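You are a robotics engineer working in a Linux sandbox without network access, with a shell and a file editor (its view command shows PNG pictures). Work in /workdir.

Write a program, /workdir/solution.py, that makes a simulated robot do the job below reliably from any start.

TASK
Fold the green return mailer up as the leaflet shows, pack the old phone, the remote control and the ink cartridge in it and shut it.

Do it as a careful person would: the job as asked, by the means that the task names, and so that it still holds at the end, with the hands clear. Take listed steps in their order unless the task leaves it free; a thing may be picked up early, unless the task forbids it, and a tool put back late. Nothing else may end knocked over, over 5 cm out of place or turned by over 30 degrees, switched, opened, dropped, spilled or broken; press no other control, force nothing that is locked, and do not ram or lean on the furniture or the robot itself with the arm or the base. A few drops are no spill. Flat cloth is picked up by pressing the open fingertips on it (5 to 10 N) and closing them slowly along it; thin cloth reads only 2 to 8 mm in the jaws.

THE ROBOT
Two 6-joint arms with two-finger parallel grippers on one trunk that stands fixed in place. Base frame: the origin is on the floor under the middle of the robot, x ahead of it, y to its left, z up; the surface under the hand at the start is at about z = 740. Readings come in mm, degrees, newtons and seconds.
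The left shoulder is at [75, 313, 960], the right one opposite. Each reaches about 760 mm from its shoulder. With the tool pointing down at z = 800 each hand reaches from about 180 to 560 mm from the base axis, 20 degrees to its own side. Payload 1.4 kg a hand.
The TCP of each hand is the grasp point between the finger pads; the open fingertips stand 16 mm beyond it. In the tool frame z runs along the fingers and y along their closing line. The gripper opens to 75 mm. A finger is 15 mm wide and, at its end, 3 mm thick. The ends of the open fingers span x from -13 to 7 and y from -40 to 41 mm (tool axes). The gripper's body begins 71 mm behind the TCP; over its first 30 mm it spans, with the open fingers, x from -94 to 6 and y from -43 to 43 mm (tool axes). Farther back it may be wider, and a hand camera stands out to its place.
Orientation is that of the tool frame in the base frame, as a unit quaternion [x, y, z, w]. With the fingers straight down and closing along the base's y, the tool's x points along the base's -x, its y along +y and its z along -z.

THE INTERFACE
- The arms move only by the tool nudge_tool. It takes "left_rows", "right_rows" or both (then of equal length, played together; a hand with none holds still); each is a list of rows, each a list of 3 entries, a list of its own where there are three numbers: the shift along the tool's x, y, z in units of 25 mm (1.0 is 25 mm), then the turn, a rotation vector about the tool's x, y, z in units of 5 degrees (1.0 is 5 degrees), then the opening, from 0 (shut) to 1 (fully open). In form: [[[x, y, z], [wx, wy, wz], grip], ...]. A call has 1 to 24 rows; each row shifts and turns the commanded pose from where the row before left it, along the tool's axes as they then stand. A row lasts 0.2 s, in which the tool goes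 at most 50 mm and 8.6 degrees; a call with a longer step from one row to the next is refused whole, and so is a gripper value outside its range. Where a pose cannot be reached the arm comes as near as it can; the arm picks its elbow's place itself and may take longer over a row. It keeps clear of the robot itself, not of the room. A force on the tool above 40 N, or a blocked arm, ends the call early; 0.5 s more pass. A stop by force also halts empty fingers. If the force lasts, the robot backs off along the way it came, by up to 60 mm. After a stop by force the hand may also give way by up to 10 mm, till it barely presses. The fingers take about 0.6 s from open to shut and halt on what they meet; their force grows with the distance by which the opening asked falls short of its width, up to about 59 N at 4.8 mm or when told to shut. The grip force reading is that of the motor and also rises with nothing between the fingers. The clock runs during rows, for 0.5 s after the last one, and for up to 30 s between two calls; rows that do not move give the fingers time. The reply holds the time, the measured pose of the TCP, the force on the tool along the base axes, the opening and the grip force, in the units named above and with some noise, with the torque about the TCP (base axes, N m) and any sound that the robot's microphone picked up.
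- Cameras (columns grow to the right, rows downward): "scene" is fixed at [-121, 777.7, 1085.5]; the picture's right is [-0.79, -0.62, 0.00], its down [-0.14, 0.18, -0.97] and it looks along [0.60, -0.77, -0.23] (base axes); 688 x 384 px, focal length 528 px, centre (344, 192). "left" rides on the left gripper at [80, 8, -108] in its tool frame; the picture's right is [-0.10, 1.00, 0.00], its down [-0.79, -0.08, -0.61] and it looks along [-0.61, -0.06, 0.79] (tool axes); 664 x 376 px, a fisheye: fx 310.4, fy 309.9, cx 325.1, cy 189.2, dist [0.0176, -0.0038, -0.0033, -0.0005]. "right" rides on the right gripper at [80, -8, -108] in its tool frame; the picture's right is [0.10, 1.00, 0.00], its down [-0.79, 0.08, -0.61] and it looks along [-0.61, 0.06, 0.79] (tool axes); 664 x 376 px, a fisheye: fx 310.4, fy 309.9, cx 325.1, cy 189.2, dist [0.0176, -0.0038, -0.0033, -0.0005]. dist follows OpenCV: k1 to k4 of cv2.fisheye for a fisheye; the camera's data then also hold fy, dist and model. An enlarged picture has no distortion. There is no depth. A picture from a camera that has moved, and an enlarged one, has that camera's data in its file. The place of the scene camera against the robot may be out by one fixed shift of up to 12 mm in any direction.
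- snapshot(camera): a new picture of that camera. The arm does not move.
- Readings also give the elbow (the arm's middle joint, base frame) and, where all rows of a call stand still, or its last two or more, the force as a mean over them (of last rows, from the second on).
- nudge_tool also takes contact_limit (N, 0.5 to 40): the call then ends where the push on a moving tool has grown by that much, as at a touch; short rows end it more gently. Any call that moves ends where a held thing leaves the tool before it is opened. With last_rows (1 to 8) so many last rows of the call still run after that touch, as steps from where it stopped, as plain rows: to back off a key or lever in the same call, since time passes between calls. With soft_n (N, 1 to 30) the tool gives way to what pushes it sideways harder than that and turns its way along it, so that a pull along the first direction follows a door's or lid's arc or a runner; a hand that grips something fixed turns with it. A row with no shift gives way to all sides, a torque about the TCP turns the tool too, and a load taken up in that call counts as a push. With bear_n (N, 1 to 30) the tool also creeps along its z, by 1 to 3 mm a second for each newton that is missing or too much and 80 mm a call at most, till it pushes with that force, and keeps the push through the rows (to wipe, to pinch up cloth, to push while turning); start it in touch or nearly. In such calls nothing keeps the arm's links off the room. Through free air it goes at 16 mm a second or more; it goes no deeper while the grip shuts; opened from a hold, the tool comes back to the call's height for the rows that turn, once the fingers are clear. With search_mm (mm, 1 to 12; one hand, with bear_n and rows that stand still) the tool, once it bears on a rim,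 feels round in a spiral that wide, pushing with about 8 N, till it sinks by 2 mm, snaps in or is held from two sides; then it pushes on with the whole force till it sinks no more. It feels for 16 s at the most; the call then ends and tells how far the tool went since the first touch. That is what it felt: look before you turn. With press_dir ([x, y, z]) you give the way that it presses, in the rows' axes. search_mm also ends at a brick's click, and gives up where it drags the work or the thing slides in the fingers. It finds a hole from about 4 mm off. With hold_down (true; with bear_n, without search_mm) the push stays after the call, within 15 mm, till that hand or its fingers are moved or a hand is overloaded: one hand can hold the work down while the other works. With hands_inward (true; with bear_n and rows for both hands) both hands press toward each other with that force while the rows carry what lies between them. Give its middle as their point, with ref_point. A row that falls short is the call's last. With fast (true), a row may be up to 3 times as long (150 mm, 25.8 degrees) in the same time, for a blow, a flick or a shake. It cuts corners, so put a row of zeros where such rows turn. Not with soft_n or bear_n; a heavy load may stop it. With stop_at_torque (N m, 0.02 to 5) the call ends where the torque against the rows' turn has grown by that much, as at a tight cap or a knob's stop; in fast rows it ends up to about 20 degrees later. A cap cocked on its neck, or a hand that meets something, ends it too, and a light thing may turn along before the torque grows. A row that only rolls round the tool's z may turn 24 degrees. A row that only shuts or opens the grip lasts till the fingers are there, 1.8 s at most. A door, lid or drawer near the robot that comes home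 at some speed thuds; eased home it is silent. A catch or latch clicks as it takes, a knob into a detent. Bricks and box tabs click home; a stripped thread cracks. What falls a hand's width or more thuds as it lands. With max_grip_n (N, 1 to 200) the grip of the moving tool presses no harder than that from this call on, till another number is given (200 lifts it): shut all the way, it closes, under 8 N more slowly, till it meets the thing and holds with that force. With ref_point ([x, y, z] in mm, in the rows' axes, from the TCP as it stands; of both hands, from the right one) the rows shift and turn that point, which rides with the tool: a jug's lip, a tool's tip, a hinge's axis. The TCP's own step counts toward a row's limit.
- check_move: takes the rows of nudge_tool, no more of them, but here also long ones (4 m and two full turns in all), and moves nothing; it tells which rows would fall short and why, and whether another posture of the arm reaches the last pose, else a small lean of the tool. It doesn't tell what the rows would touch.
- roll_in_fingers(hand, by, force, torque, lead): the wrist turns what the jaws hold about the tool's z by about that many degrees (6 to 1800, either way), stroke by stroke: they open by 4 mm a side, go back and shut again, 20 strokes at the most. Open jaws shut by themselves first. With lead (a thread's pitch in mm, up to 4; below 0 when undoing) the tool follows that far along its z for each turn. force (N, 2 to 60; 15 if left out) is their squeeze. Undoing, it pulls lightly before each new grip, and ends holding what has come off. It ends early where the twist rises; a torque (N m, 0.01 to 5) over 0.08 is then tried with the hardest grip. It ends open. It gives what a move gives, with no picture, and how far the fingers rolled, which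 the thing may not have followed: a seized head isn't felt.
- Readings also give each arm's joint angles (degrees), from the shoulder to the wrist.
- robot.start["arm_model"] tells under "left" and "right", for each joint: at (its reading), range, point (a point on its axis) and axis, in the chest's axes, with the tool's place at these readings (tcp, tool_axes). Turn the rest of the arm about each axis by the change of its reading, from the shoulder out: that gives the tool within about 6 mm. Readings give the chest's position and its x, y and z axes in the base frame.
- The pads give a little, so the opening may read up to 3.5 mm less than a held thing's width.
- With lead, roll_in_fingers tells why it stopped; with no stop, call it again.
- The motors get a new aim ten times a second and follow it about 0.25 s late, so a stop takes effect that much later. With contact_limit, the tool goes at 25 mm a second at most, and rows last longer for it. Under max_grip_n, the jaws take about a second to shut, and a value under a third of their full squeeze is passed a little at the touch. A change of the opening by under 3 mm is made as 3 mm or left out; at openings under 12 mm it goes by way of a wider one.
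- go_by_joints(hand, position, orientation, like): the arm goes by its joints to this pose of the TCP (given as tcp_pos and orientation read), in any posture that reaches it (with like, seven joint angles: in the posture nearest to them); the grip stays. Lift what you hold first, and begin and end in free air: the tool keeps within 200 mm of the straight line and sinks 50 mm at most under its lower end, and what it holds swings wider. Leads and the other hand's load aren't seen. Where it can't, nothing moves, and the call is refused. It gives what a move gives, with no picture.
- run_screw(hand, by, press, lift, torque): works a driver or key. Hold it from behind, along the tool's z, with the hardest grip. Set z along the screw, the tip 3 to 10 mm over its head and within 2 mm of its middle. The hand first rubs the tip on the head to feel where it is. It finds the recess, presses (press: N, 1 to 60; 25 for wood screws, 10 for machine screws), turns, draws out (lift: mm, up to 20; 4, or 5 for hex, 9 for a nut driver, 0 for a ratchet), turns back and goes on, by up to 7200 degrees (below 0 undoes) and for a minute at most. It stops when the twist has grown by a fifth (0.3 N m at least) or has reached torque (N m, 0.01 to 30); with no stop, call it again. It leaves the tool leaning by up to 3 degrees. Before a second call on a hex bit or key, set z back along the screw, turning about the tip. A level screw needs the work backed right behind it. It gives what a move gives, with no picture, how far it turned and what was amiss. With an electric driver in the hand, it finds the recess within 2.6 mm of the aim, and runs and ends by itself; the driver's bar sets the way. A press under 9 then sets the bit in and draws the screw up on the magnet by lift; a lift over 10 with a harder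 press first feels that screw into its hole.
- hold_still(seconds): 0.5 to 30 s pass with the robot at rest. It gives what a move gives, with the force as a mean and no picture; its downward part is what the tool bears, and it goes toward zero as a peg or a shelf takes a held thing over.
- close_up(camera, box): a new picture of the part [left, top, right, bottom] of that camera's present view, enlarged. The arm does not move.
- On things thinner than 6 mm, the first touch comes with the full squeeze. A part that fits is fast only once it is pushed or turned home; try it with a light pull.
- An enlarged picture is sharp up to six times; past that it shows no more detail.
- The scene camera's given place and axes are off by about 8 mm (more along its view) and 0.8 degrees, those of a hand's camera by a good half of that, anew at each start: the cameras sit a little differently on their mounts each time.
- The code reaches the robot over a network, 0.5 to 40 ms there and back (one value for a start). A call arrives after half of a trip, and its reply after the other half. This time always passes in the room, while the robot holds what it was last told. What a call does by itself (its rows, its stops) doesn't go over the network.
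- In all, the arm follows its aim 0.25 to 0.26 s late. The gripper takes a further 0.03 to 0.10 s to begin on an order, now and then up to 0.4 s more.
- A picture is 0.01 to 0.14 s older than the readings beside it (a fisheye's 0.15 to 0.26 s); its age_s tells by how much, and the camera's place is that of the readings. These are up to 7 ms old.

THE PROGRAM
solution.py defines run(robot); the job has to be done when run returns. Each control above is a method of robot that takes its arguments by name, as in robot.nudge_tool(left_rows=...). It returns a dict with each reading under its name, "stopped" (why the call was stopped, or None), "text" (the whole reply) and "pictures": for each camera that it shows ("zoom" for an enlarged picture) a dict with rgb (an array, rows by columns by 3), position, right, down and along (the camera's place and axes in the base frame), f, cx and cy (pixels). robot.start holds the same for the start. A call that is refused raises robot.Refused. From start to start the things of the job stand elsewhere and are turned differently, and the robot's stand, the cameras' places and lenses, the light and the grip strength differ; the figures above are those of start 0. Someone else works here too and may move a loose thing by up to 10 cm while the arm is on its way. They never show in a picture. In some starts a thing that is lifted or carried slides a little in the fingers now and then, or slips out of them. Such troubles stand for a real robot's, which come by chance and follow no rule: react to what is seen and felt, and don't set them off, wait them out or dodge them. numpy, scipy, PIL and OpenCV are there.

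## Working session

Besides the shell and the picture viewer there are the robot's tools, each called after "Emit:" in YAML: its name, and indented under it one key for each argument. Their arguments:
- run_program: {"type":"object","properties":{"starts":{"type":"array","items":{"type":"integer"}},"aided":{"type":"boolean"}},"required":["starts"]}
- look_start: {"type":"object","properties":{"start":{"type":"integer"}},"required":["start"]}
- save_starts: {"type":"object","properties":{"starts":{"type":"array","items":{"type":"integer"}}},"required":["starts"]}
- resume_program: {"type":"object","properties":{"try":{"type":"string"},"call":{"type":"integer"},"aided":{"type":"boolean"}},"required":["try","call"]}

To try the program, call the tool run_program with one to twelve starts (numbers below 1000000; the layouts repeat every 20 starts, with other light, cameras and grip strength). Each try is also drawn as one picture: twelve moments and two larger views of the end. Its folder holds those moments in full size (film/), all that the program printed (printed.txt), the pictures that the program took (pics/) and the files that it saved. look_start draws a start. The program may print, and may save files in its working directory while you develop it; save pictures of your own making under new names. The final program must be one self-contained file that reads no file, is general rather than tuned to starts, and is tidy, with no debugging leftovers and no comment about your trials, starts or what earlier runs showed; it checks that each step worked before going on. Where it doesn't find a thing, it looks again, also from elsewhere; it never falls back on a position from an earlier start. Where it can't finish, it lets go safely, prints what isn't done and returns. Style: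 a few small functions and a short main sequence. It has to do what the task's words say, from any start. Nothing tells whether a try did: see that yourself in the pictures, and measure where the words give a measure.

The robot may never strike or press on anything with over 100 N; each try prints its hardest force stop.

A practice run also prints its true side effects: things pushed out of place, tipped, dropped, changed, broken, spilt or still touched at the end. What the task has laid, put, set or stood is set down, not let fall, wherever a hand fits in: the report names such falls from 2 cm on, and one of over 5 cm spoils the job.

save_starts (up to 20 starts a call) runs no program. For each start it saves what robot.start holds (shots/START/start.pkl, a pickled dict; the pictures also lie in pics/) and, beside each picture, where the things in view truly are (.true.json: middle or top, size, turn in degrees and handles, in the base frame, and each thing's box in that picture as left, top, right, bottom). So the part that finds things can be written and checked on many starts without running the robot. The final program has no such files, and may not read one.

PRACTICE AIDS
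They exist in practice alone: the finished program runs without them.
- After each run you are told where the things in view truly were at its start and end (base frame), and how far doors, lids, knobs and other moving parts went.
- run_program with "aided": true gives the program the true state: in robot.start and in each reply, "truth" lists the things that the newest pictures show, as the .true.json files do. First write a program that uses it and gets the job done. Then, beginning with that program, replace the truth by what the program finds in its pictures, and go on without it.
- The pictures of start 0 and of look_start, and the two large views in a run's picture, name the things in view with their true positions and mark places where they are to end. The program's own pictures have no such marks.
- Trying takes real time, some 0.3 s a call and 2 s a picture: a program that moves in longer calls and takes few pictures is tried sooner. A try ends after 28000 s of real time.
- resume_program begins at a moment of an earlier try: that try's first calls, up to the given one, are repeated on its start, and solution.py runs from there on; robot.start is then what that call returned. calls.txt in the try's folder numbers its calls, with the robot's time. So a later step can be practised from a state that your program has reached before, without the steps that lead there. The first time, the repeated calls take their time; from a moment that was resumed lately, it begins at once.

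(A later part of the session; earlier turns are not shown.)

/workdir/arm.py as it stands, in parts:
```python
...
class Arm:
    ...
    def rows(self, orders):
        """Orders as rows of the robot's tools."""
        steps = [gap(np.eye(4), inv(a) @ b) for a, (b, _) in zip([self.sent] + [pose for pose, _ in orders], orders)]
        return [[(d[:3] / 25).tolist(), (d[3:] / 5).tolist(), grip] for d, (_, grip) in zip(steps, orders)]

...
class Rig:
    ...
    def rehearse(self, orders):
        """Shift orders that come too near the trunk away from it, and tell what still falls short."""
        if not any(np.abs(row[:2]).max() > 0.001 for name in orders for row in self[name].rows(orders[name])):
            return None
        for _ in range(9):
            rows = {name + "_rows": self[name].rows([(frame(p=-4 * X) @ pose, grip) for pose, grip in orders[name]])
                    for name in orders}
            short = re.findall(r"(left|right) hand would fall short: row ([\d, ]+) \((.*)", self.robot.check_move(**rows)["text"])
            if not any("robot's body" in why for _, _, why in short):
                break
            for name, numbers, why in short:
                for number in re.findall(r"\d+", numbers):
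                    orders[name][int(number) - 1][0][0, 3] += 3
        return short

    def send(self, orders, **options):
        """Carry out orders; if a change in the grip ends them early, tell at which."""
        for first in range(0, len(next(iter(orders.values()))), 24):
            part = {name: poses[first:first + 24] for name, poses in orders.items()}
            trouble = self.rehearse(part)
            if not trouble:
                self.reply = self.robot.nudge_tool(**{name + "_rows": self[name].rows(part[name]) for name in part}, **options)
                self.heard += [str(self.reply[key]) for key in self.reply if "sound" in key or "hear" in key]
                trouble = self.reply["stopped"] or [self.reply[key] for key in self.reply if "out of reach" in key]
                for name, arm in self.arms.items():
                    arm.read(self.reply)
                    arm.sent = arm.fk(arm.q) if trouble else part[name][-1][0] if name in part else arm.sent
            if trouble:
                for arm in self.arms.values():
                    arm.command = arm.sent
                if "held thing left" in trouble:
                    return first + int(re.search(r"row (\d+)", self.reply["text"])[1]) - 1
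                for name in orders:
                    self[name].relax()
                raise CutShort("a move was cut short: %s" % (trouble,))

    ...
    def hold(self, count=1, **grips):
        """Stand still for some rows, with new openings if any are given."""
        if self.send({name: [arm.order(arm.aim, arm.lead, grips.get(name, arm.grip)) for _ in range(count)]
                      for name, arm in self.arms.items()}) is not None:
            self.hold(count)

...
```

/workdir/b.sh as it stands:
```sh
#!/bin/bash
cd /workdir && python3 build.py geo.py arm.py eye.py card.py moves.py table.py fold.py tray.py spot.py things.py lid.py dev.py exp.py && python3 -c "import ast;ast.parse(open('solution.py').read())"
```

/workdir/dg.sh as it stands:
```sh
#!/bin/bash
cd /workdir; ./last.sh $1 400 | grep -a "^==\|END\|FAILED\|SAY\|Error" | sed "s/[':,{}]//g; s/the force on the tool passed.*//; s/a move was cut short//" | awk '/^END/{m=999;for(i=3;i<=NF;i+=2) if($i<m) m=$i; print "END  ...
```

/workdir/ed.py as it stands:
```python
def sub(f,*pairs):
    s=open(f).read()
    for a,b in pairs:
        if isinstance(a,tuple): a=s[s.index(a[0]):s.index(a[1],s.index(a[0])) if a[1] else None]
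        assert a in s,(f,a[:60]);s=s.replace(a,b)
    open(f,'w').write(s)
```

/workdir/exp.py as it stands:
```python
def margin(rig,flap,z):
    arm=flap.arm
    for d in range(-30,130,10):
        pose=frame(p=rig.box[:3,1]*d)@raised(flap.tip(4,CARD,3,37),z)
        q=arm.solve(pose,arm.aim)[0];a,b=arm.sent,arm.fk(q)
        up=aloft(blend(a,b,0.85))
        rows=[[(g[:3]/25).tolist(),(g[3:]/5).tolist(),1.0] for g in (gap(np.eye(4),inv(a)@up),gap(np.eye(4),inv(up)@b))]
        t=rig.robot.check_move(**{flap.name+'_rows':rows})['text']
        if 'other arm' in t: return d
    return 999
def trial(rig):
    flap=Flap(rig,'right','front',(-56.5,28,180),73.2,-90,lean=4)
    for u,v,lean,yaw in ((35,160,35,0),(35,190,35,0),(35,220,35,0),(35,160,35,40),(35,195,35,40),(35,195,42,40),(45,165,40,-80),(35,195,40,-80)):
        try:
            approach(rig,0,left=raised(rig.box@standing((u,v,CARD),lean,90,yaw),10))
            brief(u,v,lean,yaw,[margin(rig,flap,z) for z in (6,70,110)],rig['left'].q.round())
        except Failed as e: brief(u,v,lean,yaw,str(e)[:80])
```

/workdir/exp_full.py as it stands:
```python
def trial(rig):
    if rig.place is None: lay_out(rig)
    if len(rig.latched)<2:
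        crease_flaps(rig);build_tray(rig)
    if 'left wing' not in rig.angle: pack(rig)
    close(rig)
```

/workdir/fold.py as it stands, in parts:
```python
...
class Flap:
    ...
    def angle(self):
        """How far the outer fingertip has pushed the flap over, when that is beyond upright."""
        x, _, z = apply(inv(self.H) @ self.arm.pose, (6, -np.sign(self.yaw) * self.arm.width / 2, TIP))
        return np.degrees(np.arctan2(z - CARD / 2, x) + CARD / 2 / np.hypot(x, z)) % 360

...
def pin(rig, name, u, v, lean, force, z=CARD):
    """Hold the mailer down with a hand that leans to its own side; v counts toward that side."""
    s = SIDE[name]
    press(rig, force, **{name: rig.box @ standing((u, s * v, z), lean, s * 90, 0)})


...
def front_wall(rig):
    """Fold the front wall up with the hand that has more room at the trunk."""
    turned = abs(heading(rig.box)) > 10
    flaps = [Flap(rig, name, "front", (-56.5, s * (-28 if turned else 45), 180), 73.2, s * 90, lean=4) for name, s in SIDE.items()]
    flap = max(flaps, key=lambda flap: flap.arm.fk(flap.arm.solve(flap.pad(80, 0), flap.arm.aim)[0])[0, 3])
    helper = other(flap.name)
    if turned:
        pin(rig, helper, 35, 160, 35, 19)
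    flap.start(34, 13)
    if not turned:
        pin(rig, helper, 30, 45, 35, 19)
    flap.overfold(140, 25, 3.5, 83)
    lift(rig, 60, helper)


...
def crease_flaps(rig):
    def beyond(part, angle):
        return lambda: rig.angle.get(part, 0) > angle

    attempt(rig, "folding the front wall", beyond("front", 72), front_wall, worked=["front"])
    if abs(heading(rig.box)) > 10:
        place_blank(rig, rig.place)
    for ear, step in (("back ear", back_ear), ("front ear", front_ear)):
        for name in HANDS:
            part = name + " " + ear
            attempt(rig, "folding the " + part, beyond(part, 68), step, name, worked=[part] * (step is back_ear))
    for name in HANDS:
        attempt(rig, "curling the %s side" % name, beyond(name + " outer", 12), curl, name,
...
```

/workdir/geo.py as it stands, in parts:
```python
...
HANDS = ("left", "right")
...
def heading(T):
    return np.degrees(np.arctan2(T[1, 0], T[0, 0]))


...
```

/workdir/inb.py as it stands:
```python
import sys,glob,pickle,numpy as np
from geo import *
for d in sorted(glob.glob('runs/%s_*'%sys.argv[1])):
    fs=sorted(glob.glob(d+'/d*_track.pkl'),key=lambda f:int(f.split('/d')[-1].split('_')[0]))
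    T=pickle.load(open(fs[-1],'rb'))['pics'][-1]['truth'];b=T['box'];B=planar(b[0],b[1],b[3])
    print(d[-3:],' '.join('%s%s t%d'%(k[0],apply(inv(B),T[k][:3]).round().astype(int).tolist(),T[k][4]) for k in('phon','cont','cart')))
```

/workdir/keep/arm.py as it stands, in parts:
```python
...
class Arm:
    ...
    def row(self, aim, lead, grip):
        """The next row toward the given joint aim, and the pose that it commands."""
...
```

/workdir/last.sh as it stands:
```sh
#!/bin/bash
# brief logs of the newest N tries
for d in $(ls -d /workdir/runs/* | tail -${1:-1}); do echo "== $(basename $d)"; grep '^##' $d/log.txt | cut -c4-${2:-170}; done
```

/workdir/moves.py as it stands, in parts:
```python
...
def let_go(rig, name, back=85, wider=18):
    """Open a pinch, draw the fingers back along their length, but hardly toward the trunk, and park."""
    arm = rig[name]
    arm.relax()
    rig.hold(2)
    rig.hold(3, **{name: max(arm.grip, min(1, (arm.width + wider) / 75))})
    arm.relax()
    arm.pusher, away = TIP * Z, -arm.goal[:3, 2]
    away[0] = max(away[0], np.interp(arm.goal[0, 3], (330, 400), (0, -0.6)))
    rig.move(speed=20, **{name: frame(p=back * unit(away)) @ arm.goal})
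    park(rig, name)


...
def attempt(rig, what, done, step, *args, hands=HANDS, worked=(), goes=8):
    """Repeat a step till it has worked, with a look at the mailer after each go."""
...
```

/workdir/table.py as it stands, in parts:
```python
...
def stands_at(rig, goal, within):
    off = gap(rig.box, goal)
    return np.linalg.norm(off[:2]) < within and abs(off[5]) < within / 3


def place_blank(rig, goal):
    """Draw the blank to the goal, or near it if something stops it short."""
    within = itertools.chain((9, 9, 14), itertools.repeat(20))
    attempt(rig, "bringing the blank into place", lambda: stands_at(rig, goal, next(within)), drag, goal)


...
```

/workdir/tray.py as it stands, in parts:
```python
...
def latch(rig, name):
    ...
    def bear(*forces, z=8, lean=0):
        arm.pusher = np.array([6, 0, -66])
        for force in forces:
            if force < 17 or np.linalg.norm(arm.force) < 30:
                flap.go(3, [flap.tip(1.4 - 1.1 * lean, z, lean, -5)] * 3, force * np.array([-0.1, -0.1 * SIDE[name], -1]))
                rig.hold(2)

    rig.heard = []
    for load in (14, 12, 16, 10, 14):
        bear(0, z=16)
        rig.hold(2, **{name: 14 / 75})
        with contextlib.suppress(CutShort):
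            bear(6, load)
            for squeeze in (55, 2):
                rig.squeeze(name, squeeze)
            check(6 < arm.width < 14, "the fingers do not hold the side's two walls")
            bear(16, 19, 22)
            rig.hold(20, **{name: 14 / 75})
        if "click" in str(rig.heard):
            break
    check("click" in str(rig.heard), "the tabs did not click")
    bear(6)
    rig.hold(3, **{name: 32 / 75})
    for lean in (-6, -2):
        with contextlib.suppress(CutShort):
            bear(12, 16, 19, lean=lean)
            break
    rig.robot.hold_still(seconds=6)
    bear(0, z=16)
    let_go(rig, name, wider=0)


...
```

```bash
cd /workdir && python3 - <<'E'
from ed import sub
sub('arm.py',
('''        if not any(np.abs(row[:2]).max() > 0.001 for name in orders for row in self[name].rows(orders[name])):
            return None
''',''),
('''            trouble = self.rehearse(part)
''','''            moving = any(np.abs(row[:2]).max() > 0.001 for name in part for row in self[name].rows(part[name]))
            trouble = moving and self.rehearse(part)
'''),
('''[self.reply[key] for key in self.reply if "out of reach" in key]''','''[self.reply[key] for key in self.reply if moving and "out of reach" in key]'''))
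sub('moves.py',
('''    rig.hold(3, **{name: max(arm.grip, min(1, (arm.width + wider) / 75))})
''','''    if arm.width > 1:
        rig.hold(3, **{name: max(arm.grip, min(1, (arm.width + wider) / 75))})
'''))
sub('fold.py',
('''        pin(rig, helper, 35, 160, 35, 19)
''','''        pin(rig, helper, 35, 195 + 25 * (rig.tries["front"] % 2), 38, 19)
'''),
('''    def beyond(part, angle):
        return lambda: rig.angle.get(part, 0) > angle

    attempt(rig, "folding the front wall", beyond("front", 72), front_wall, worked=["front"])
    if abs(heading(rig.box)) > 10:
        place_blank(rig, rig.place)
    for ear, step in (("back ear", back_ear), ("front ear", front_ear)):
        for name in HANDS:
            part = name + " " + ear
            attempt(rig, "folding the " + part, beyond(part, 68), step, name, worked=[part] * (step is back_ear))
''','''    """Fold up the front wall and the four ears, each with the blank in its place, and curl the sides."""
    def beyond(part, angle):
        return lambda: rig.angle.get(part, 0) > angle

    def in_place(rig, place, step, *args):
        if not stands_at(rig, place, 30):
            place_blank(rig, place)
        step(rig, *args)

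    attempt(rig, "folding the front wall", beyond("front", 72), in_place, rig.box, front_wall, worked=["front"])
    for ear, step in (("back ear", back_ear), ("front ear", front_ear)):
        for name in HANDS:
            part = name + " " + ear
            attempt(rig, "folding the " + part, beyond(part, 68), in_place, rig.place, step, name,
                    worked=[part] * (step is back_ear))
'''))
sub('tray.py',
('''    for lean in (-6, -2):
        with contextlib.suppress(CutShort):
            bear(12, 16, 19, lean=lean)
            break
''','''    with contextlib.suppress(CutShort):
        bear(12, 16, 19, lean=-5)
'''))
E
cp exp_full.py exp.py; ./b.sh; grep -n "def rehearse" -A16 arm.py
```

```text
159:    def rehearse(self, orders):
160-        """Shift orders that come too near the trunk away from it, and tell what still falls short."""
161-        for _ in range(9):
162-            rows = {name + "_rows": self[name].rows([(frame(p=-4 * X) @ pose, grip) for pose, grip in orders[name]])
163-                    for name in orders}
164-            short = re.findall(r"(left|right) hand would fall short: row ([\d, ]+) \((.*)", self.robot.check_move(**rows)["text"])
165-            if not any("robot's body" in why for _, _, why in short):
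166-                break
167-            for name, numbers, why in short:
168-                for number in re.findall(r"\d+", numbers):
169-                    orders[name][int(number) - 1][0][0, 3] += 3
170-        return short
171-
172-    def send(self, orders, **options):
173-        """Carry out orders; if a change in the grip ends them early, tell at which."""
174-        for first in range(0, len(next(iter(orders.values()))), 24):
175-            part = {name: poses[first:first + 24] for name, poses in orders.items()}
```

Emit:
run_program:
  starts: [272,292,312,332,285,289,298,287]
  aided: true

```text
start 272: the program ran to its end; ended at 1521 s after 1676 calls; force stops 0; side effects: none; picture: runs/122_start272/film.png
truly, at the start (base frame, mm): green return mailer middle [249.0, 7.0, 741.0], turned -91.0 degrees; old phone middle [491.0, -282.0, 748.0], turned 36.0 degrees; green return mailer inside top [253.0, 7.0, 743.0], turned -91.0 degrees; remote control middle [571.0, 182.0, 748.0], turned -111.0 degrees; ink cartridge middle [495.0, 278.0, 748.0], turned 58.0 degrees; green return mailer right back ear middle [338.0, -114.0, 741.0], turned to 0.0 degrees (shut 90.0, open 0.0); green return mailer right outer wall middle [246.0, -128.0, 741.0], turned to -0.0 degrees (shut 90.0, open 0.0); green return mailer right wall top middle [245.0, -167.0, 741.0], turned to 0.0 degrees (shut 90.0, open 0.0); green return mailer right inner wall middle [245.0, -207.0, 741.0], turned to 0.0 degrees (shut 90.0, open 0.0); green return mailer right lid wing middle [430.0, -110.0, 741.0], turned to 0.0 degrees (shut 90.0, open 0.0); green return mailer back wall middle [342.0, 6.0, 741.0], turned to -0.0 degrees (shut 90.0, open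 0.0); green return mailer right front ear middle [155.0, -111.0, 741.0], turned to -0.0 degrees (shut 90.0, open 0.0); green return mailer lid middle [433.0, 4.0, 741.0], turned to -0.0 degrees (shut 90.0, open 0.0); green return mailer front wall middle [156.0, 9.0, 741.0], turned to -0.0 degrees (shut 90.0, open 0.0); green return mailer tuck flap middle [521.0, 3.0, 741.0], turned to -0.0 degrees (shut 90.0, open 0.0); green return mailer left back ear middle [342.0, 126.0, 741.0], turned to 0.0 degrees (shut 90.0, open 0.0)
truly, at the end (base frame, mm): green return mailer left wall top middle [362.0, 58.0, 814.0], turned to 92.9 degrees (shut 90.0, open 0.0); green return mailer right wall top middle [362.0, -132.0, 814.0], turned to 92.2 degrees (shut 90.0, open 0.0); green return mailer left outer wall middle [362.0, 61.0, 778.0], turned to 89.6 degrees (shut 90.0, open 0.0); green return mailer right outer wall middle [362.0, -136.0, 778.0], turned to 89.6 degrees (shut 90.0, open 0.0); green return mailer right lid wing middle [364.0, -123.0, 785.0], turned to 91.8 degrees (shut 90.0, open 0.0); green return mailer left lid wing middle [364.0, 48.0, 785.0], turned to 93.5 degrees (shut 90.0, open 0.0); green return mailer left inner wall middle [362.0, 54.0, 778.0], turned to 86.5 degrees (shut 90.0, open 0.0); green return mailer right inner wall middle [362.0, -128.0, 778.0], turned to 87.2 degrees (shut 90.0, open 0.0); green return mailer lid middle [362.0, -37.0, 812.0], turned to 91.4 degrees (shut 90.0, open 0.0); green return mailer front wall middle [305.0, -37.0, 778.0], turned to 89.3 degrees (shut 90.0, open 0.0); bottle cap middle [528.0, 472.0, 734.0], turned -94.0 degrees
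truly, parts that move: green return mailer right back ear turns from 90 (shut) to 0 (open) degrees: 0 at the start, -0.1 to 152.4 on the way, 89.5 at the end; green return mailer right outer wall turns from 90 (shut) to 0 (open) degrees: -0 at the start, -0.2 to 90.4 on the way, 89.6 at the end; green return mailer right wall top turns from 90 (shut) to 0 (open) degrees: 0 at the start, -0.5 to 94.8 on the way, 92.2 at the end; green return mailer right inner wall turns from 90 (shut) to 0 (open) degrees: 0 at the start, 0 to 129.1 on the way, 87.2 at the end; green return mailer right lid wing turns from 90 (shut) to 0 (open) degrees: 0 at the start, 0 to 153.8 on the way, 91.8 at the end; green return mailer back wall turns from 90 (shut) to 0 (open) degrees: -0 at the start, -0.4 to 91.1 on the way, 91 at the end; green return mailer right front ear turns from 90 (shut) to 0 (open) degrees: -0 at the start, -0 to 150.4 on the way, 89.5 at the end; green return mailer lid turns from 90 (shut) to 0 (open) degrees: -0 at the start, -23.4 to 91.4 on the way, 91.4 at the end

start 292: the program ran to its end; ended at 1496 s after 1586 calls; force stops 0; side effects: none; picture: runs/122_start292/film.png
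truly, at the start (base frame, mm): green return mailer middle [249.0, 7.0, 741.0], turned -91.0 degrees; old phone middle [491.0, -282.0, 748.0], turned 36.0 degrees; green return mailer inside top [253.0, 7.0, 743.0], turned -91.0 degrees; remote control middle [571.0, 182.0, 748.0], turned -111.0 degrees; ink cartridge middle [495.0, 278.0, 748.0], turned 58.0 degrees; green return mailer right back ear middle [338.0, -114.0, 741.0], turned to 0.0 degrees (shut 90.0, open 0.0); green return mailer left back ear middle [342.0, 126.0, 741.0], turned to 0.0 degrees (shut 90.0, open 0.0); green return mailer right outer wall middle [246.0, -128.0, 741.0], turned to -0.0 degrees (shut 90.0, open 0.0); green return mailer left lid wing middle [434.0, 118.0, 741.0], turned to 0.0 degrees (shut 90.0, open 0.0); green return mailer right wall top middle [245.0, -167.0, 741.0], turned to 0.0 degrees (shut 90.0, open 0.0); green return mailer back wall middle [342.0, 6.0, 741.0], turned to -0.0 degrees (shut 90.0, open 0.0); green return mailer left outer wall middle [251.0, 142.0, 741.0], turned to -0.0 degrees (shut 90.0, open 0.0); green return mailer left wall top middle [252.0, 182.0, 741.0], turned to 0.0 degrees (shut 90.0, open 0.0); green return mailer right lid wing middle [430.0, -110.0, 741.0], turned to 0.0 degrees (shut 90.0, open 0.0); green return mailer left inner wall middle [252.0, 221.0, 741.0], turned to 0.0 degrees (shut 90.0, open 0.0); green return mailer right inner wall middle [245.0, -207.0, 741.0], turned to 0.0 degrees (shut 90.0, open 0.0)
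truly, at the end (base frame, mm): green return mailer left wall top middle [348.0, 59.0, 814.0], turned to 92.6 degrees (shut 90.0, open 0.0); green return mailer right wall top middle [361.0, -131.0, 814.0], turned to 91.4 degrees (shut 90.0, open 0.0); green return mailer left outer wall middle [347.0, 62.0, 778.0], turned to 89.6 degrees (shut 90.0, open 0.0); green return mailer left lid wing middle [350.0, 49.0, 785.0], turned to 93.4 degrees (shut 90.0, open 0.0); green return mailer left inner wall middle [348.0, 55.0, 778.0], turned to 86.8 degrees (shut 90.0, open 0.0); green return mailer right outer wall middle [362.0, -134.0, 778.0], turned to 89.6 degrees (shut 90.0, open 0.0); green return mailer right lid wing middle [363.0, -122.0, 785.0], turned to 91.7 degrees (shut 90.0, open 0.0); green return mailer right inner wall middle [361.0, -127.0, 778.0], turned to 88.0 degrees (shut 90.0, open 0.0); green return mailer lid middle [355.0, -36.0, 812.0], turned to 91.4 degrees (shut 90.0, open 0.0); green return mailer front wall middle [298.0, -40.0, 778.0], turned to 89.3 degrees (shut 90.0, open 0.0); bottle cap middle [528.0, 472.0, 734.0], turned -94.0 degrees
truly, parts that move: green return mailer right back ear turns from 90 (shut) to 0 (open) degrees: 0 at the start, -0.1 to 152.7 on the way, 89.5 at the end; green return mailer left back ear turns from 90 (shut) to 0 (open) degrees: 0 at the start, 0 to 152.5 on the way, 89.5 at the end; green return mailer right outer wall turns from 90 (shut) to 0 (open) degrees: -0 at the start, -0.2 to 90.4 on the way, 89.6 at the end; green return mailer left lid wing turns from 90 (shut) to 0 (open) degrees: 0 at the start, 0 to 156.6 on the way, 93.4 at the end; green return mailer right wall top turns from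 90 (shut) to 0 (open) degrees: 0 at the start, -0.5 to 94.7 on the way, 91.4 at the end; green return mailer back wall turns from 90 (shut) to 0 (open) degrees: -0 at the start, -0.3 to 91.1 on the way, 91 at the end; green return mailer left outer wall turns from 90 (shut) to 0 (open) degrees: -0 at the start, -0.5 to 90.4 on the way, 89.6 at the end; green return mailer left wall top turns from 90 (shut) to 0 (open) degrees: 0 at the start, -0.9 to 94.6 on the way, 92.6 at the end

start 312: the program ran to its end; ended at 1494 s after 1594 calls; force stops 0; side effects: none; picture: runs/122_start312/film.png
truly, at the start (base frame, mm): green return mailer middle [249.0, 7.0, 741.0], turned -91.0 degrees; old phone middle [491.0, -282.0, 748.0], turned 36.0 degrees; green return mailer inside top [253.0, 7.0, 743.0], turned -91.0 degrees; remote control middle [571.0, 182.0, 748.0], turned -111.0 degrees; ink cartridge middle [495.0, 278.0, 748.0], turned 58.0 degrees; green return mailer right back ear middle [338.0, -114.0, 741.0], turned to 0.0 degrees (shut 90.0, open 0.0); green return mailer back wall middle [342.0, 6.0, 741.0], turned to -0.0 degrees (shut 90.0, open 0.0); green return mailer right outer wall middle [246.0, -128.0, 741.0], turned to -0.0 degrees (shut 90.0, open 0.0); green return mailer right lid wing middle [430.0, -110.0, 741.0], turned to 0.0 degrees (shut 90.0, open 0.0); green return mailer right wall top middle [245.0, -167.0, 741.0], turned to 0.0 degrees (shut 90.0, open 0.0); green return mailer lid middle [433.0, 4.0, 741.0], turned to -0.0 degrees (shut 90.0, open 0.0); green return mailer right inner wall middle [245.0, -207.0, 741.0], turned to 0.0 degrees (shut 90.0, open 0.0); green return mailer right front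 ear middle [155.0, -111.0, 741.0], turned to -0.0 degrees (shut 90.0, open 0.0); green return mailer front wall middle [156.0, 9.0, 741.0], turned to -0.0 degrees (shut 90.0, open 0.0); green return mailer left back ear middle [342.0, 126.0, 741.0], turned to 0.0 degrees (shut 90.0, open 0.0); green return mailer left inner wall middle [252.0, 221.0, 741.0], turned to 0.0 degrees (shut 90.0, open 0.0)
truly, at the end (base frame, mm): green return mailer left wall top middle [352.0, 62.0, 814.0], turned to 92.7 degrees (shut 90.0, open 0.0); green return mailer right wall top middle [359.0, -128.0, 814.0], turned to 91.0 degrees (shut 90.0, open 0.0); green return mailer left outer wall middle [352.0, 66.0, 778.0], turned to 89.6 degrees (shut 90.0, open 0.0); green return mailer left inner wall middle [352.0, 58.0, 778.0], turned to 86.7 degrees (shut 90.0, open 0.0); green return mailer right outer wall middle [359.0, -131.0, 778.0], turned to 89.6 degrees (shut 90.0, open 0.0); green return mailer right inner wall middle [359.0, -124.0, 778.0], turned to 88.5 degrees (shut 90.0, open 0.0); green return mailer lid middle [356.0, -33.0, 812.0], turned to 91.4 degrees (shut 90.0, open 0.0); green return mailer front wall middle [299.0, -35.0, 778.0], turned to 89.3 degrees (shut 90.0, open 0.0); bottle cap middle [528.0, 472.0, 734.0], turned -94.0 degrees
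truly, parts that move: green return mailer right back ear turns from 90 (shut) to 0 (open) degrees: 0 at the start, 0 to 155.1 on the way, 89.5 at the end; green return mailer back wall turns from 90 (shut) to 0 (open) degrees: -0 at the start, -0.2 to 91.1 on the way, 91 at the end; green return mailer right outer wall turns from 90 (shut) to 0 (open) degrees: -0 at the start, -0.1 to 90.4 on the way, 89.6 at the end; green return mailer right lid wing turns from 90 (shut) to 0 (open) degrees: 0 at the start, 0 to 160.6 on the way, 95.9 at the end; green return mailer right wall top turns from 90 (shut) to 0 (open) degrees: 0 at the start, -0.6 to 94.2 on the way, 91 at the end; green return mailer lid turns from 90 (shut) to 0 (open) degrees: -0 at the start, -24.3 to 91.4 on the way, 91.4 at the end; green return mailer right inner wall turns from 90 (shut) to 0 (open) degrees: 0 at the start, 0 to 127.5 on the way, 88.5 at the end; green return mailer right front ear turns from 90 (shut) to 0 (open) degrees: -0 at the start, -0 to 150.5 on the way, 89.5 at the end

start 332: the program ran to its end; ended at 1576 s after 1686 calls; force stops 0; side effects: none; picture: runs/122_start332/film.png
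truly, at the start (base frame, mm): green return mailer middle [249.0, 7.0, 741.0], turned -91.0 degrees; old phone middle [491.0, -282.0, 748.0], turned 36.0 degrees; green return mailer inside top [253.0, 7.0, 743.0], turned -91.0 degrees; remote control middle [571.0, 182.0, 748.0], turned -111.0 degrees; ink cartridge middle [495.0, 278.0, 748.0], turned 58.0 degrees; green return mailer left back ear middle [342.0, 126.0, 741.0], turned to 0.0 degrees (shut 90.0, open 0.0); green return mailer left lid wing middle [434.0, 118.0, 741.0], turned to 0.0 degrees (shut 90.0, open 0.0); green return mailer left outer wall middle [251.0, 142.0, 741.0], turned to -0.0 degrees (shut 90.0, open 0.0); green return mailer left wall top middle [252.0, 182.0, 741.0], turned to 0.0 degrees (shut 90.0, open 0.0); green return mailer left inner wall middle [252.0, 221.0, 741.0], turned to 0.0 degrees (shut 90.0, open 0.0); green return mailer back wall middle [342.0, 6.0, 741.0], turned to -0.0 degrees (shut 90.0, open 0.0); green return mailer lid middle [433.0, 4.0, 741.0], turned to -0.0 degrees (shut 90.0, open 0.0); green return mailer right outer wall middle [246.0, -128.0, 741.0], turned to -0.0 degrees (shut 90.0, open 0.0); green return mailer right wall top middle [245.0, -167.0, 741.0], turned to 0.0 degrees (shut 90.0, open 0.0); green return mailer right back ear middle [338.0, -114.0, 741.0], turned to 0.0 degrees (shut 90.0, open 0.0); green return mailer right front ear middle [155.0, -111.0, 741.0], turned to -0.0 degrees (shut 90.0, open 0.0)
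truly, at the end (base frame, mm): green return mailer left wall top middle [347.0, 59.0, 814.0], turned to 92.2 degrees (shut 90.0, open 0.0); green return mailer right wall top middle [360.0, -131.0, 814.0], turned to 91.5 degrees (shut 90.0, open 0.0); green return mailer left outer wall middle [347.0, 62.0, 778.0], turned to 89.6 degrees (shut 90.0, open 0.0); green return mailer right outer wall middle [360.0, -135.0, 778.0], turned to 89.6 degrees (shut 90.0, open 0.0); green return mailer left inner wall middle [348.0, 55.0, 778.0], turned to 87.2 degrees (shut 90.0, open 0.0); green return mailer right lid wing middle [362.0, -122.0, 785.0], turned to 91.7 degrees (shut 90.0, open 0.0); green return mailer right inner wall middle [360.0, -128.0, 778.0], turned to 87.9 degrees (shut 90.0, open 0.0); green return mailer lid middle [354.0, -36.0, 812.0], turned to 91.4 degrees (shut 90.0, open 0.0); green return mailer front wall middle [297.0, -40.0, 778.0], turned to 89.3 degrees (shut 90.0, open 0.0); bottle cap middle [528.0, 472.0, 734.0], turned -94.0 degrees
truly, parts that move: green return mailer left back ear turns from 90 (shut) to 0 (open) degrees: 0 at the start, 0 to 154.6 on the way, 89.5 at the end; green return mailer left lid wing turns from 90 (shut) to 0 (open) degrees: 0 at the start, 0 to 156.9 on the way, 93.5 at the end; green return mailer left outer wall turns from 90 (shut) to 0 (open) degrees: -0 at the start, -0.7 to 90.4 on the way, 89.6 at the end; green return mailer left wall top turns from 90 (shut) to 0 (open) degrees: 0 at the start, -0.9 to 94.4 on the way, 92.2 at the end; green return mailer left inner wall turns from 90 (shut) to 0 (open) degrees: 0 at the start, 0 to 139.8 on the way, 87.2 at the end; green return mailer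 back wall turns from 90 (shut) to 0 (open) degrees: -0 at the start, -0.3 to 91.1 on the way, 91 at the end; green return mailer lid turns from 90 (shut) to 0 (open) degrees: -0 at the start, -22.3 to 91.4 on the way, 91.4 at the end; green return mailer right outer wall turns from 90 (shut) to 0 (open) degrees: -0 at the start, -0.2 to 90.3 on the way, 89.6 at the end

start 285: the program ran to its end; ended at 1390 s after 1443 calls; force stops 0; side effects: none; picture: runs/122_start285/film.png
truly, at the start (base frame, mm): green return mailer middle [303.0, 58.0, 741.0], turned -92.0 degrees; old phone middle [527.0, -242.0, 748.0], turned -64.0 degrees; green return mailer inside top [307.0, 57.0, 743.0], turned -92.0 degrees; remote control middle [517.0, 308.0, 748.0], turned -3.0 degrees; ink cartridge middle [599.0, 212.0, 748.0], turned -90.0 degrees; green return mailer left inner wall middle [311.0, 271.0, 741.0], turned to 0.0 degrees (shut 90.0, open 0.0); green return mailer right outer wall middle [298.0, -77.0, 741.0], turned to -0.0 degrees (shut 90.0, open 0.0); green return mailer left wall top middle [310.0, 232.0, 741.0], turned to 0.0 degrees (shut 90.0, open 0.0); green return mailer right front ear middle [207.0, -59.0, 741.0], turned to -0.0 degrees (shut 90.0, open 0.0); green return mailer right wall top middle [297.0, -117.0, 741.0], turned to 0.0 degrees (shut 90.0, open 0.0); green return mailer left outer wall middle [308.0, 192.0, 741.0], turned to -0.0 degrees (shut 90.0, open 0.0); green return mailer right inner wall middle [295.0, -156.0, 741.0], turned to 0.0 degrees (shut 90.0, open 0.0); green return mailer left back ear middle [399.0, 174.0, 741.0], turned to 0.0 degrees (shut 90.0, open 0.0); green return mailer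 right back ear middle [390.0, -66.0, 741.0], turned to 0.0 degrees (shut 90.0, open 0.0); green return mailer front wall middle [211.0, 61.0, 741.0], turned to -0.0 degrees (shut 90.0, open 0.0); green return mailer left front ear middle [216.0, 181.0, 741.0], turned to -0.0 degrees (shut 90.0, open 0.0)
truly, at the end (base frame, mm): green return mailer left wall top middle [361.0, 62.0, 815.0], turned to 88.9 degrees (shut 90.0, open 0.0); green return mailer right wall top middle [374.0, -128.0, 814.0], turned to 90.4 degrees (shut 90.0, open 0.0); green return mailer left outer wall middle [360.0, 65.0, 778.0], turned to 89.6 degrees (shut 90.0, open 0.0); green return mailer right outer wall middle [374.0, -132.0, 778.0], turned to 89.6 degrees (shut 90.0, open 0.0); green return mailer left inner wall middle [361.0, 58.0, 779.0], turned to 90.5 degrees (shut 90.0, open 0.0); green return mailer right inner wall middle [373.0, -124.0, 779.0], turned to 89.0 degrees (shut 90.0, open 0.0); green return mailer lid middle [367.0, -33.0, 812.0], turned to 91.4 degrees (shut 90.0, open 0.0); green return mailer front wall middle [310.0, -37.0, 778.0], turned to 89.3 degrees (shut 90.0, open 0.0); green return mailer back wall middle [423.0, -29.0, 778.0], turned to 91.0 degrees (shut 90.0, open 0.0)
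truly, parts that move: green return mailer left inner wall turns from 90 (shut) to 0 (open) degrees: 0 at the start, -0.1 to 137.7 on the way, 90.5 at the end; green return mailer right outer wall turns from 90 (shut) to 0 (open) degrees: -0 at the start, -0.1 to 90.4 on the way, 89.6 at the end; green return mailer left wall top turns from 90 (shut) to 0 (open) degrees: 0 at the start, -0.6 to 92.2 on the way, 88.9 at the end; green return mailer right front ear turns from 90 (shut) to 0 (open) degrees: -0 at the start, -11 to 150.3 on the way, 89.5 at the end; green return mailer right wall top turns from 90 (shut) to 0 (open) degrees: 0 at the start, -0.5 to 92.3 on the way, 90.4 at the end; green return mailer left outer wall turns from 90 (shut) to 0 (open) degrees: -0 at the start, -0.1 to 90.4 on the way, 89.6 at the end; green return mailer right inner wall turns from 90 (shut) to 0 (open) degrees: 0 at the start, 0 to 140 on the way, 89 at the end; green return mailer left back ear turns from 90 (shut) to 0 (open) degrees: 0 at the start, 0 to 155.3 on the way, 89.5 at the end

start 289: the program ran to its end; ended at 1431 s after 1484 calls; force stops 0; side effects: none; picture: runs/122_start289/film.png
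truly, at the start (base frame, mm): green return mailer middle [310.0, 79.0, 741.0], turned -105.0 degrees; old phone middle [497.0, -174.0, 748.0], turned 57.0 degrees; green return mailer inside top [314.0, 78.0, 743.0], turned -105.0 degrees; remote control middle [530.0, 267.0, 748.0], turned -145.0 degrees; ink cartridge middle [656.0, 276.0, 748.0], turned -36.0 degrees; green return mailer right outer wall middle [274.0, -52.0, 741.0], turned to -0.0 degrees (shut 90.0, open 0.0); green return mailer right wall top middle [264.0, -90.0, 741.0], turned to 0.0 degrees (shut 90.0, open 0.0); green return mailer right inner wall middle [253.0, -128.0, 741.0], turned to 0.0 degrees (shut 90.0, open 0.0); green return mailer right front ear middle [190.0, -13.0, 741.0], turned to -0.0 degrees (shut 90.0, open 0.0); green return mailer right back ear middle [367.0, -62.0, 741.0], turned to 0.0 degrees (shut 90.0, open 0.0); green return mailer front wall middle [221.0, 103.0, 741.0], turned to -0.0 degrees (shut 90.0, open 0.0); green return mailer back wall middle [400.0, 54.0, 741.0], turned to -0.0 degrees (shut 90.0, open 0.0); green return mailer left wall top middle [357.0, 247.0, 741.0], turned to 0.0 degrees (shut 90.0, open 0.0); green return mailer left outer wall middle [346.0, 209.0, 741.0], turned to -0.0 degrees (shut 90.0, open 0.0); green return mailer left front ear middle [254.0, 219.0, 741.0], turned to -0.0 degrees (shut 90.0, open 0.0); green return mailer left inner wall middle [367.0, 285.0, 741.0], turned to 0.0 degrees (shut 90.0, open 0.0)
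truly, at the end (base frame, mm): green return mailer left wall top middle [372.0, 57.0, 814.0], turned to 91.4 degrees (shut 90.0, open 0.0); green return mailer right wall top middle [377.0, -133.0, 814.0], turned to 92.9 degrees (shut 90.0, open 0.0); green return mailer left outer wall middle [372.0, 60.0, 778.0], turned to 89.6 degrees (shut 90.0, open 0.0); green return mailer right outer wall middle [377.0, -137.0, 778.0], turned to 89.6 degrees (shut 90.0, open 0.0); green return mailer left inner wall middle [372.0, 53.0, 778.0], turned to 88.1 degrees (shut 90.0, open 0.0); green return mailer right lid wing middle [379.0, -124.0, 785.0], turned to 93.3 degrees (shut 90.0, open 0.0); green return mailer right inner wall middle [377.0, -130.0, 778.0], turned to 86.6 degrees (shut 90.0, open 0.0); green return mailer lid middle [375.0, -38.0, 812.0], turned to 91.4 degrees (shut 90.0, open 0.0); green return mailer front wall middle [318.0, -40.0, 778.0], turned to 89.3 degrees (shut 90.0, open 0.0)
truly, parts that move: green return mailer right outer wall turns from 90 (shut) to 0 (open) degrees: -0 at the start, -0.1 to 90.4 on the way, 89.6 at the end; green return mailer right wall top turns from 90 (shut) to 0 (open) degrees: 0 at the start, -0.6 to 94.7 on the way, 92.9 at the end; green return mailer right inner wall turns from 90 (shut) to 0 (open) degrees: 0 at the start, -0.1 to 138.3 on the way, 86.6 at the end; green return mailer right front ear turns from 90 (shut) to 0 (open) degrees: -0 at the start, -9.4 to 150.4 on the way, 89.5 at the end; green return mailer right back ear turns from 90 (shut) to 0 (open) degrees: 0 at the start, 0 to 150.9 on the way, 89.5 at the end; green return mailer front wall turns from 90 (shut) to 0 (open) degrees: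 -0 at the start, -0 to 139.7 on the way, 89.3 at the end; green return mailer back wall turns from 90 (shut) to 0 (open) degrees: -0 at the start, -0.1 to 91.1 on the way, 91 at the end; green return mailer left wall top turns from 90 (shut) to 0 (open) degrees: 0 at the start, -0.5 to 94.9 on the way, 91.4 at the end

start 298: the program ran to its end; ended at 1405 s after 1485 calls; force stops 0; side effects: none; picture: runs/122_start298/film.png
truly, at the start (base frame, mm): green return mailer middle [267.0, 46.0, 741.0], turned -107.0 degrees; old phone middle [564.0, -188.0, 748.0], turned 130.0 degrees; green return mailer inside top [271.0, 45.0, 743.0], turned -107.0 degrees; remote control middle [485.0, 232.0, 748.0], turned 145.0 degrees; ink cartridge middle [597.0, 147.0, 748.0], turned -93.0 degrees; green return mailer left inner wall middle [328.0, 251.0, 741.0], turned to 0.0 degrees (shut 90.0, open 0.0); green return mailer left wall top middle [317.0, 214.0, 741.0], turned to 0.0 degrees (shut 90.0, open 0.0); green return mailer right back ear middle [320.0, -95.0, 741.0], turned to 0.0 degrees (shut 90.0, open 0.0); green return mailer left outer wall middle [305.0, 176.0, 741.0], turned to -0.0 degrees (shut 90.0, open 0.0); green return mailer right outer wall middle [228.0, -83.0, 741.0], turned to -0.0 degrees (shut 90.0, open 0.0); green return mailer right wall top middle [217.0, -121.0, 741.0], turned to 0.0 degrees (shut 90.0, open 0.0); green return mailer right lid wing middle [411.0, -116.0, 741.0], turned to 0.0 degrees (shut 90.0, open 0.0); green return mailer left front ear middle [213.0, 188.0, 741.0], turned to -0.0 degrees (shut 90.0, open 0.0); green return mailer right inner wall middle [206.0, -159.0, 741.0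], turned to 0.0 degrees (shut 90.0, open 0.0); green return mailer left back ear middle [389.0, 135.0, 741.0], turned to 0.0 degrees (shut 90.0, open 0.0); green return mailer back wall middle [356.0, 20.0, 741.0], turned to -0.0 degrees (shut 90.0, open 0.0)
truly, at the end (base frame, mm): green return mailer left wall top middle [363.0, 66.0, 814.0], turned to 92.3 degrees (shut 90.0, open 0.0); green return mailer right wall top middle [374.0, -124.0, 814.0], turned to 91.9 degrees (shut 90.0, open 0.0); green return mailer left outer wall middle [363.0, 69.0, 778.0], turned to 89.6 degrees (shut 90.0, open 0.0); green return mailer left lid wing middle [365.0, 57.0, 785.0], turned to 92.2 degrees (shut 90.0, open 0.0); green return mailer left inner wall middle [363.0, 62.0, 778.0], turned to 87.2 degrees (shut 90.0, open 0.0); green return mailer right outer wall middle [374.0, -127.0, 778.0], turned to 89.6 degrees (shut 90.0, open 0.0); green return mailer right lid wing middle [375.0, -115.0, 785.0], turned to 92.2 degrees (shut 90.0, open 0.0); green return mailer right inner wall middle [374.0, -120.0, 778.0], turned to 87.6 degrees (shut 90.0, open 0.0); green return mailer lid middle [369.0, -29.0, 812.0], turned to 91.4 degrees (shut 90.0, open 0.0); green return mailer front wall middle [312.0, -32.0, 778.0], turned to 89.3 degrees (shut 90.0, open 0.0); bottle cap middle [528.0, 522.0, 734.0], turned -94.0 degrees
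truly, parts that move: green return mailer left inner wall turns from 90 (shut) to 0 (open) degrees: 0 at the start, 0 to 138.9 on the way, 87.2 at the end; green return mailer left wall top turns from 90 (shut) to 0 (open) degrees: 0 at the start, -0.5 to 94.4 on the way, 92.3 at the end; green return mailer right back ear turns from 90 (shut) to 0 (open) degrees: 0 at the start, 0 to 152.2 on the way, 89.5 at the end; green return mailer left outer wall turns from 90 (shut) to 0 (open) degrees: -0 at the start, -0.1 to 90.4 on the way, 89.6 at the end; green return mailer right outer wall turns from 90 (shut) to 0 (open) degrees: -0 at the start, -0.1 to 90.4 on the way, 89.6 at the end; green return mailer right wall top turns from 90 (shut) to 0 (open) degrees: 0 at the start, -0.5 to 94.9 on the way, 91.9 at the end; green return mailer right lid wing turns from 90 (shut) to 0 (open) degrees: 0 at the start, 0 to 154.4 on the way, 92.2 at the end; green return mailer left front ear turns from 90 (shut) to 0 (open) degrees: -0 at the start, -3.8 to 150.6 on the way, 89.5 at the end

start 287: the program ran to its end; ended at 1536 s after 1584 calls; force stops 0; side effects: none; picture: runs/122_start287/film.png
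truly, at the start (base frame, mm): green return mailer middle [264.0, 58.0, 741.0], turned -95.0 degrees; old phone middle [537.0, -281.0, 748.0], turned 79.0 degrees; green return mailer inside top [268.0, 57.0, 743.0], turned -95.0 degrees; remote control middle [474.0, 246.0, 748.0], turned -80.0 degrees; ink cartridge middle [591.0, 260.0, 748.0], turned -15.0 degrees; green return mailer right back ear middle [345.0, -70.0, 741.0], turned to 0.0 degrees (shut 90.0, open 0.0); green return mailer right outer wall middle [252.0, -77.0, 741.0], turned to -0.0 degrees (shut 90.0, open 0.0); green return mailer right wall top middle [248.0, -116.0, 741.0], turned to 0.0 degrees (shut 90.0, open 0.0); green return mailer left wall top middle [280.0, 232.0, 741.0], turned to 0.0 degrees (shut 90.0, open 0.0); green return mailer right inner wall middle [245.0, -155.0, 741.0], turned to 0.0 degrees (shut 90.0, open 0.0); green return mailer left inner wall middle [284.0, 271.0, 741.0], turned to 0.0 degrees (shut 90.0, open 0.0); green return mailer left outer wall middle [277.0, 192.0, 741.0], turned to -0.0 degrees (shut 90.0, open 0.0); green return mailer right lid wing middle [437.0, -73.0, 741.0], turned to 0.0 degrees (shut 90.0, open 0.0); green return mailer left back ear middle [367.0, 169.0, 741.0], turned to 0.0 degrees (shut 90.0, open 0.0); green return mailer back wall middle [357.0, 49.0, 741.0], turned to -0.0 degrees (shut 90.0, open 0.0); green return mailer right front ear middle [162.0, -54.0, 741.0], turned to -0.0 degrees (shut 90.0, open 0.0)
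truly, at the end (base frame, mm): green return mailer middle [349.0, -35.0, 741.0], turned -87.0 degrees; green return mailer left wall top middle [344.0, 60.0, 814.0], turned to 92.6 degrees (shut 90.0, open 0.0); green return mailer right wall top middle [354.0, -130.0, 814.0], turned to 91.7 degrees (shut 90.0, open 0.0); green return mailer left outer wall middle [344.0, 63.0, 778.0], turned to 89.6 degrees (shut 90.0, open 0.0); green return mailer left lid wing middle [346.0, 51.0, 785.0], turned to 91.8 degrees (shut 90.0, open 0.0); green return mailer right outer wall middle [354.0, -134.0, 778.0], turned to 89.6 degrees (shut 90.0, open 0.0); green return mailer left inner wall middle [344.0, 56.0, 778.0], turned to 86.8 degrees (shut 90.0, open 0.0); green return mailer right lid wing middle [356.0, -121.0, 785.0], turned to 92.0 degrees (shut 90.0, open 0.0); green return mailer right inner wall middle [354.0, -127.0, 778.0], turned to 87.7 degrees (shut 90.0, open 0.0); green return mailer lid middle [349.0, -35.0, 812.0], turned to 91.4 degrees (shut 90.0, open 0.0); green return mailer front wall middle [292.0, -38.0, 778.0], turned to 89.3 degrees (shut 90.0, open 0.0); green return mailer back wall middle [405.0, -32.0, 778.0], turned to 91.0 degrees (shut 90.0, open 0.0); bottle cap middle [528.0, 472.0, 734.0], turned -94.0 degrees
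truly, parts that move: green return mailer right back ear turns from 90 (shut) to 0 (open) degrees: 0 at the start, -0.1 to 152.9 on the way, 89.5 at the end; green return mailer right outer wall turns from 90 (shut) to 0 (open) degrees: -0 at the start, -0.2 to 90.3 on the way, 89.6 at the end; green return mailer right wall top turns from 90 (shut) to 0 (open) degrees: 0 at the start, -0.5 to 94.8 on the way, 91.7 at the end; green return mailer left wall top turns from 90 (shut) to 0 (open) degrees: 0 at the start, -0.6 to 94.8 on the way, 92.6 at the end; green return mailer right inner wall turns from 90 (shut) to 0 (open) degrees: 0 at the start, -0.1 to 134.3 on the way, 87.7 at the end; green return mailer left inner wall turns from 90 (shut) to 0 (open) degrees: 0 at the start, -0.1 to 134.2 on the way, 86.8 at the end; green return mailer left outer wall turns from 90 (shut) to 0 (open) degrees: -0 at the start, -0.2 to 90.4 on the way, 89.6 at the end; green return mailer right lid wing turns from 90 (shut) to 0 (open) degrees: 0 at the start, 0 to 154 on the way, 92 at the end
```

```bash
cd /workdir && ./dg.sh 8; python3 inb.py 122; for r in 272 292 312 332; do grep -a "^##" runs/122_start$r/log.txt | grep -a "plan\|n15\|F=" | cut -c1-70 | tr '\n' ' '; echo; done
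```

```text
== 122_start272
SAY packing the remote control the remote control is not under the finger
END n16 min 86
== 122_start285
END n16 min 88
== 122_start287
SAY folding the right back ear the flap did not come up
SAY folding the right back ear the flap did not come up
END n16 min 87
== 122_start289
END n16 min 87
== 122_start292
END n16 min 87
== 122_start298
END n16 min 87
== 122_start312
END n16 min 87
== 122_start332
END n16 min 87
272 p[16, -10, 11] t0 c[15, -4, 43] t0 c[14, -1, 27] t0
285 p[11, -12, 11] t0 c[9, -5, 27] t0 c[14, -13, 43] t0
287 p[10, -15, 11] t0 c[12, -9, 27] t0 c[12, -1, 43] t0
289 p[16, -10, 11] t0 c[10, -10, 27] t0 c[11, -5, 43] t0
292 p[11, -12, 11] t0 c[13, -5, 43] t0 c[12, 0, 27] t0
298 p[16, -15, 11] t0 c[12, -7, 27] t0 c[15, -9, 43] t0
312 p[18, -11, 11] t0 c[15, -7, 43] t0 c[18, 1, 27] t0
332 p[13, -13, 11] t0 c[16, -7, 43] t0 c[10, -4, 27] t0
## plan [332. -64.] [336. -16.] -24 edge 336 ## survey n15 [333 -14 -23] off [0.7 3.8 1. ] max 4.8 rms 1.27 tips 1. ## 292 crease_flaps [351 -25 -18] e0.8,0.7,-0.5 q0.98 F=78/78 
## plan [328. -32.] [336. -16.] -24 edge 336 ## survey n15 [332 -15 -21] off [1.2 3.4 0.4] max 5.0 rms 1.28 tips 3. ## 244 crease_flaps [356 -29 -13] e-0.6,-0.1,0.5 q0.98 F=71/71 ## 301 crease_flaps [364 -32 -11] e0.4,-0.7,0.5 q0.97 F=80/79 
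## plan [332. -40.] [336. -16.] -24 edge 336 ## 303 crease_flaps [353 -27 -18] e0.3,-1.4,0.0 q0.98 F=77/76 
## plan [328. -48.] [336. -16.] -24 edge 336 ## survey n15 [334 -14 -23] off [1.6 3.6 1. ] max 4.7 rms 1.16 tips 0. ## 302 crease_flaps [357 -28 -16] e0.8,-0.4,0.0 q0.98 F=72/72 ## 363 crease_flaps [361 -31 -15] e0.7,-1.0,-0.0 q0.98 F=82/81 
```

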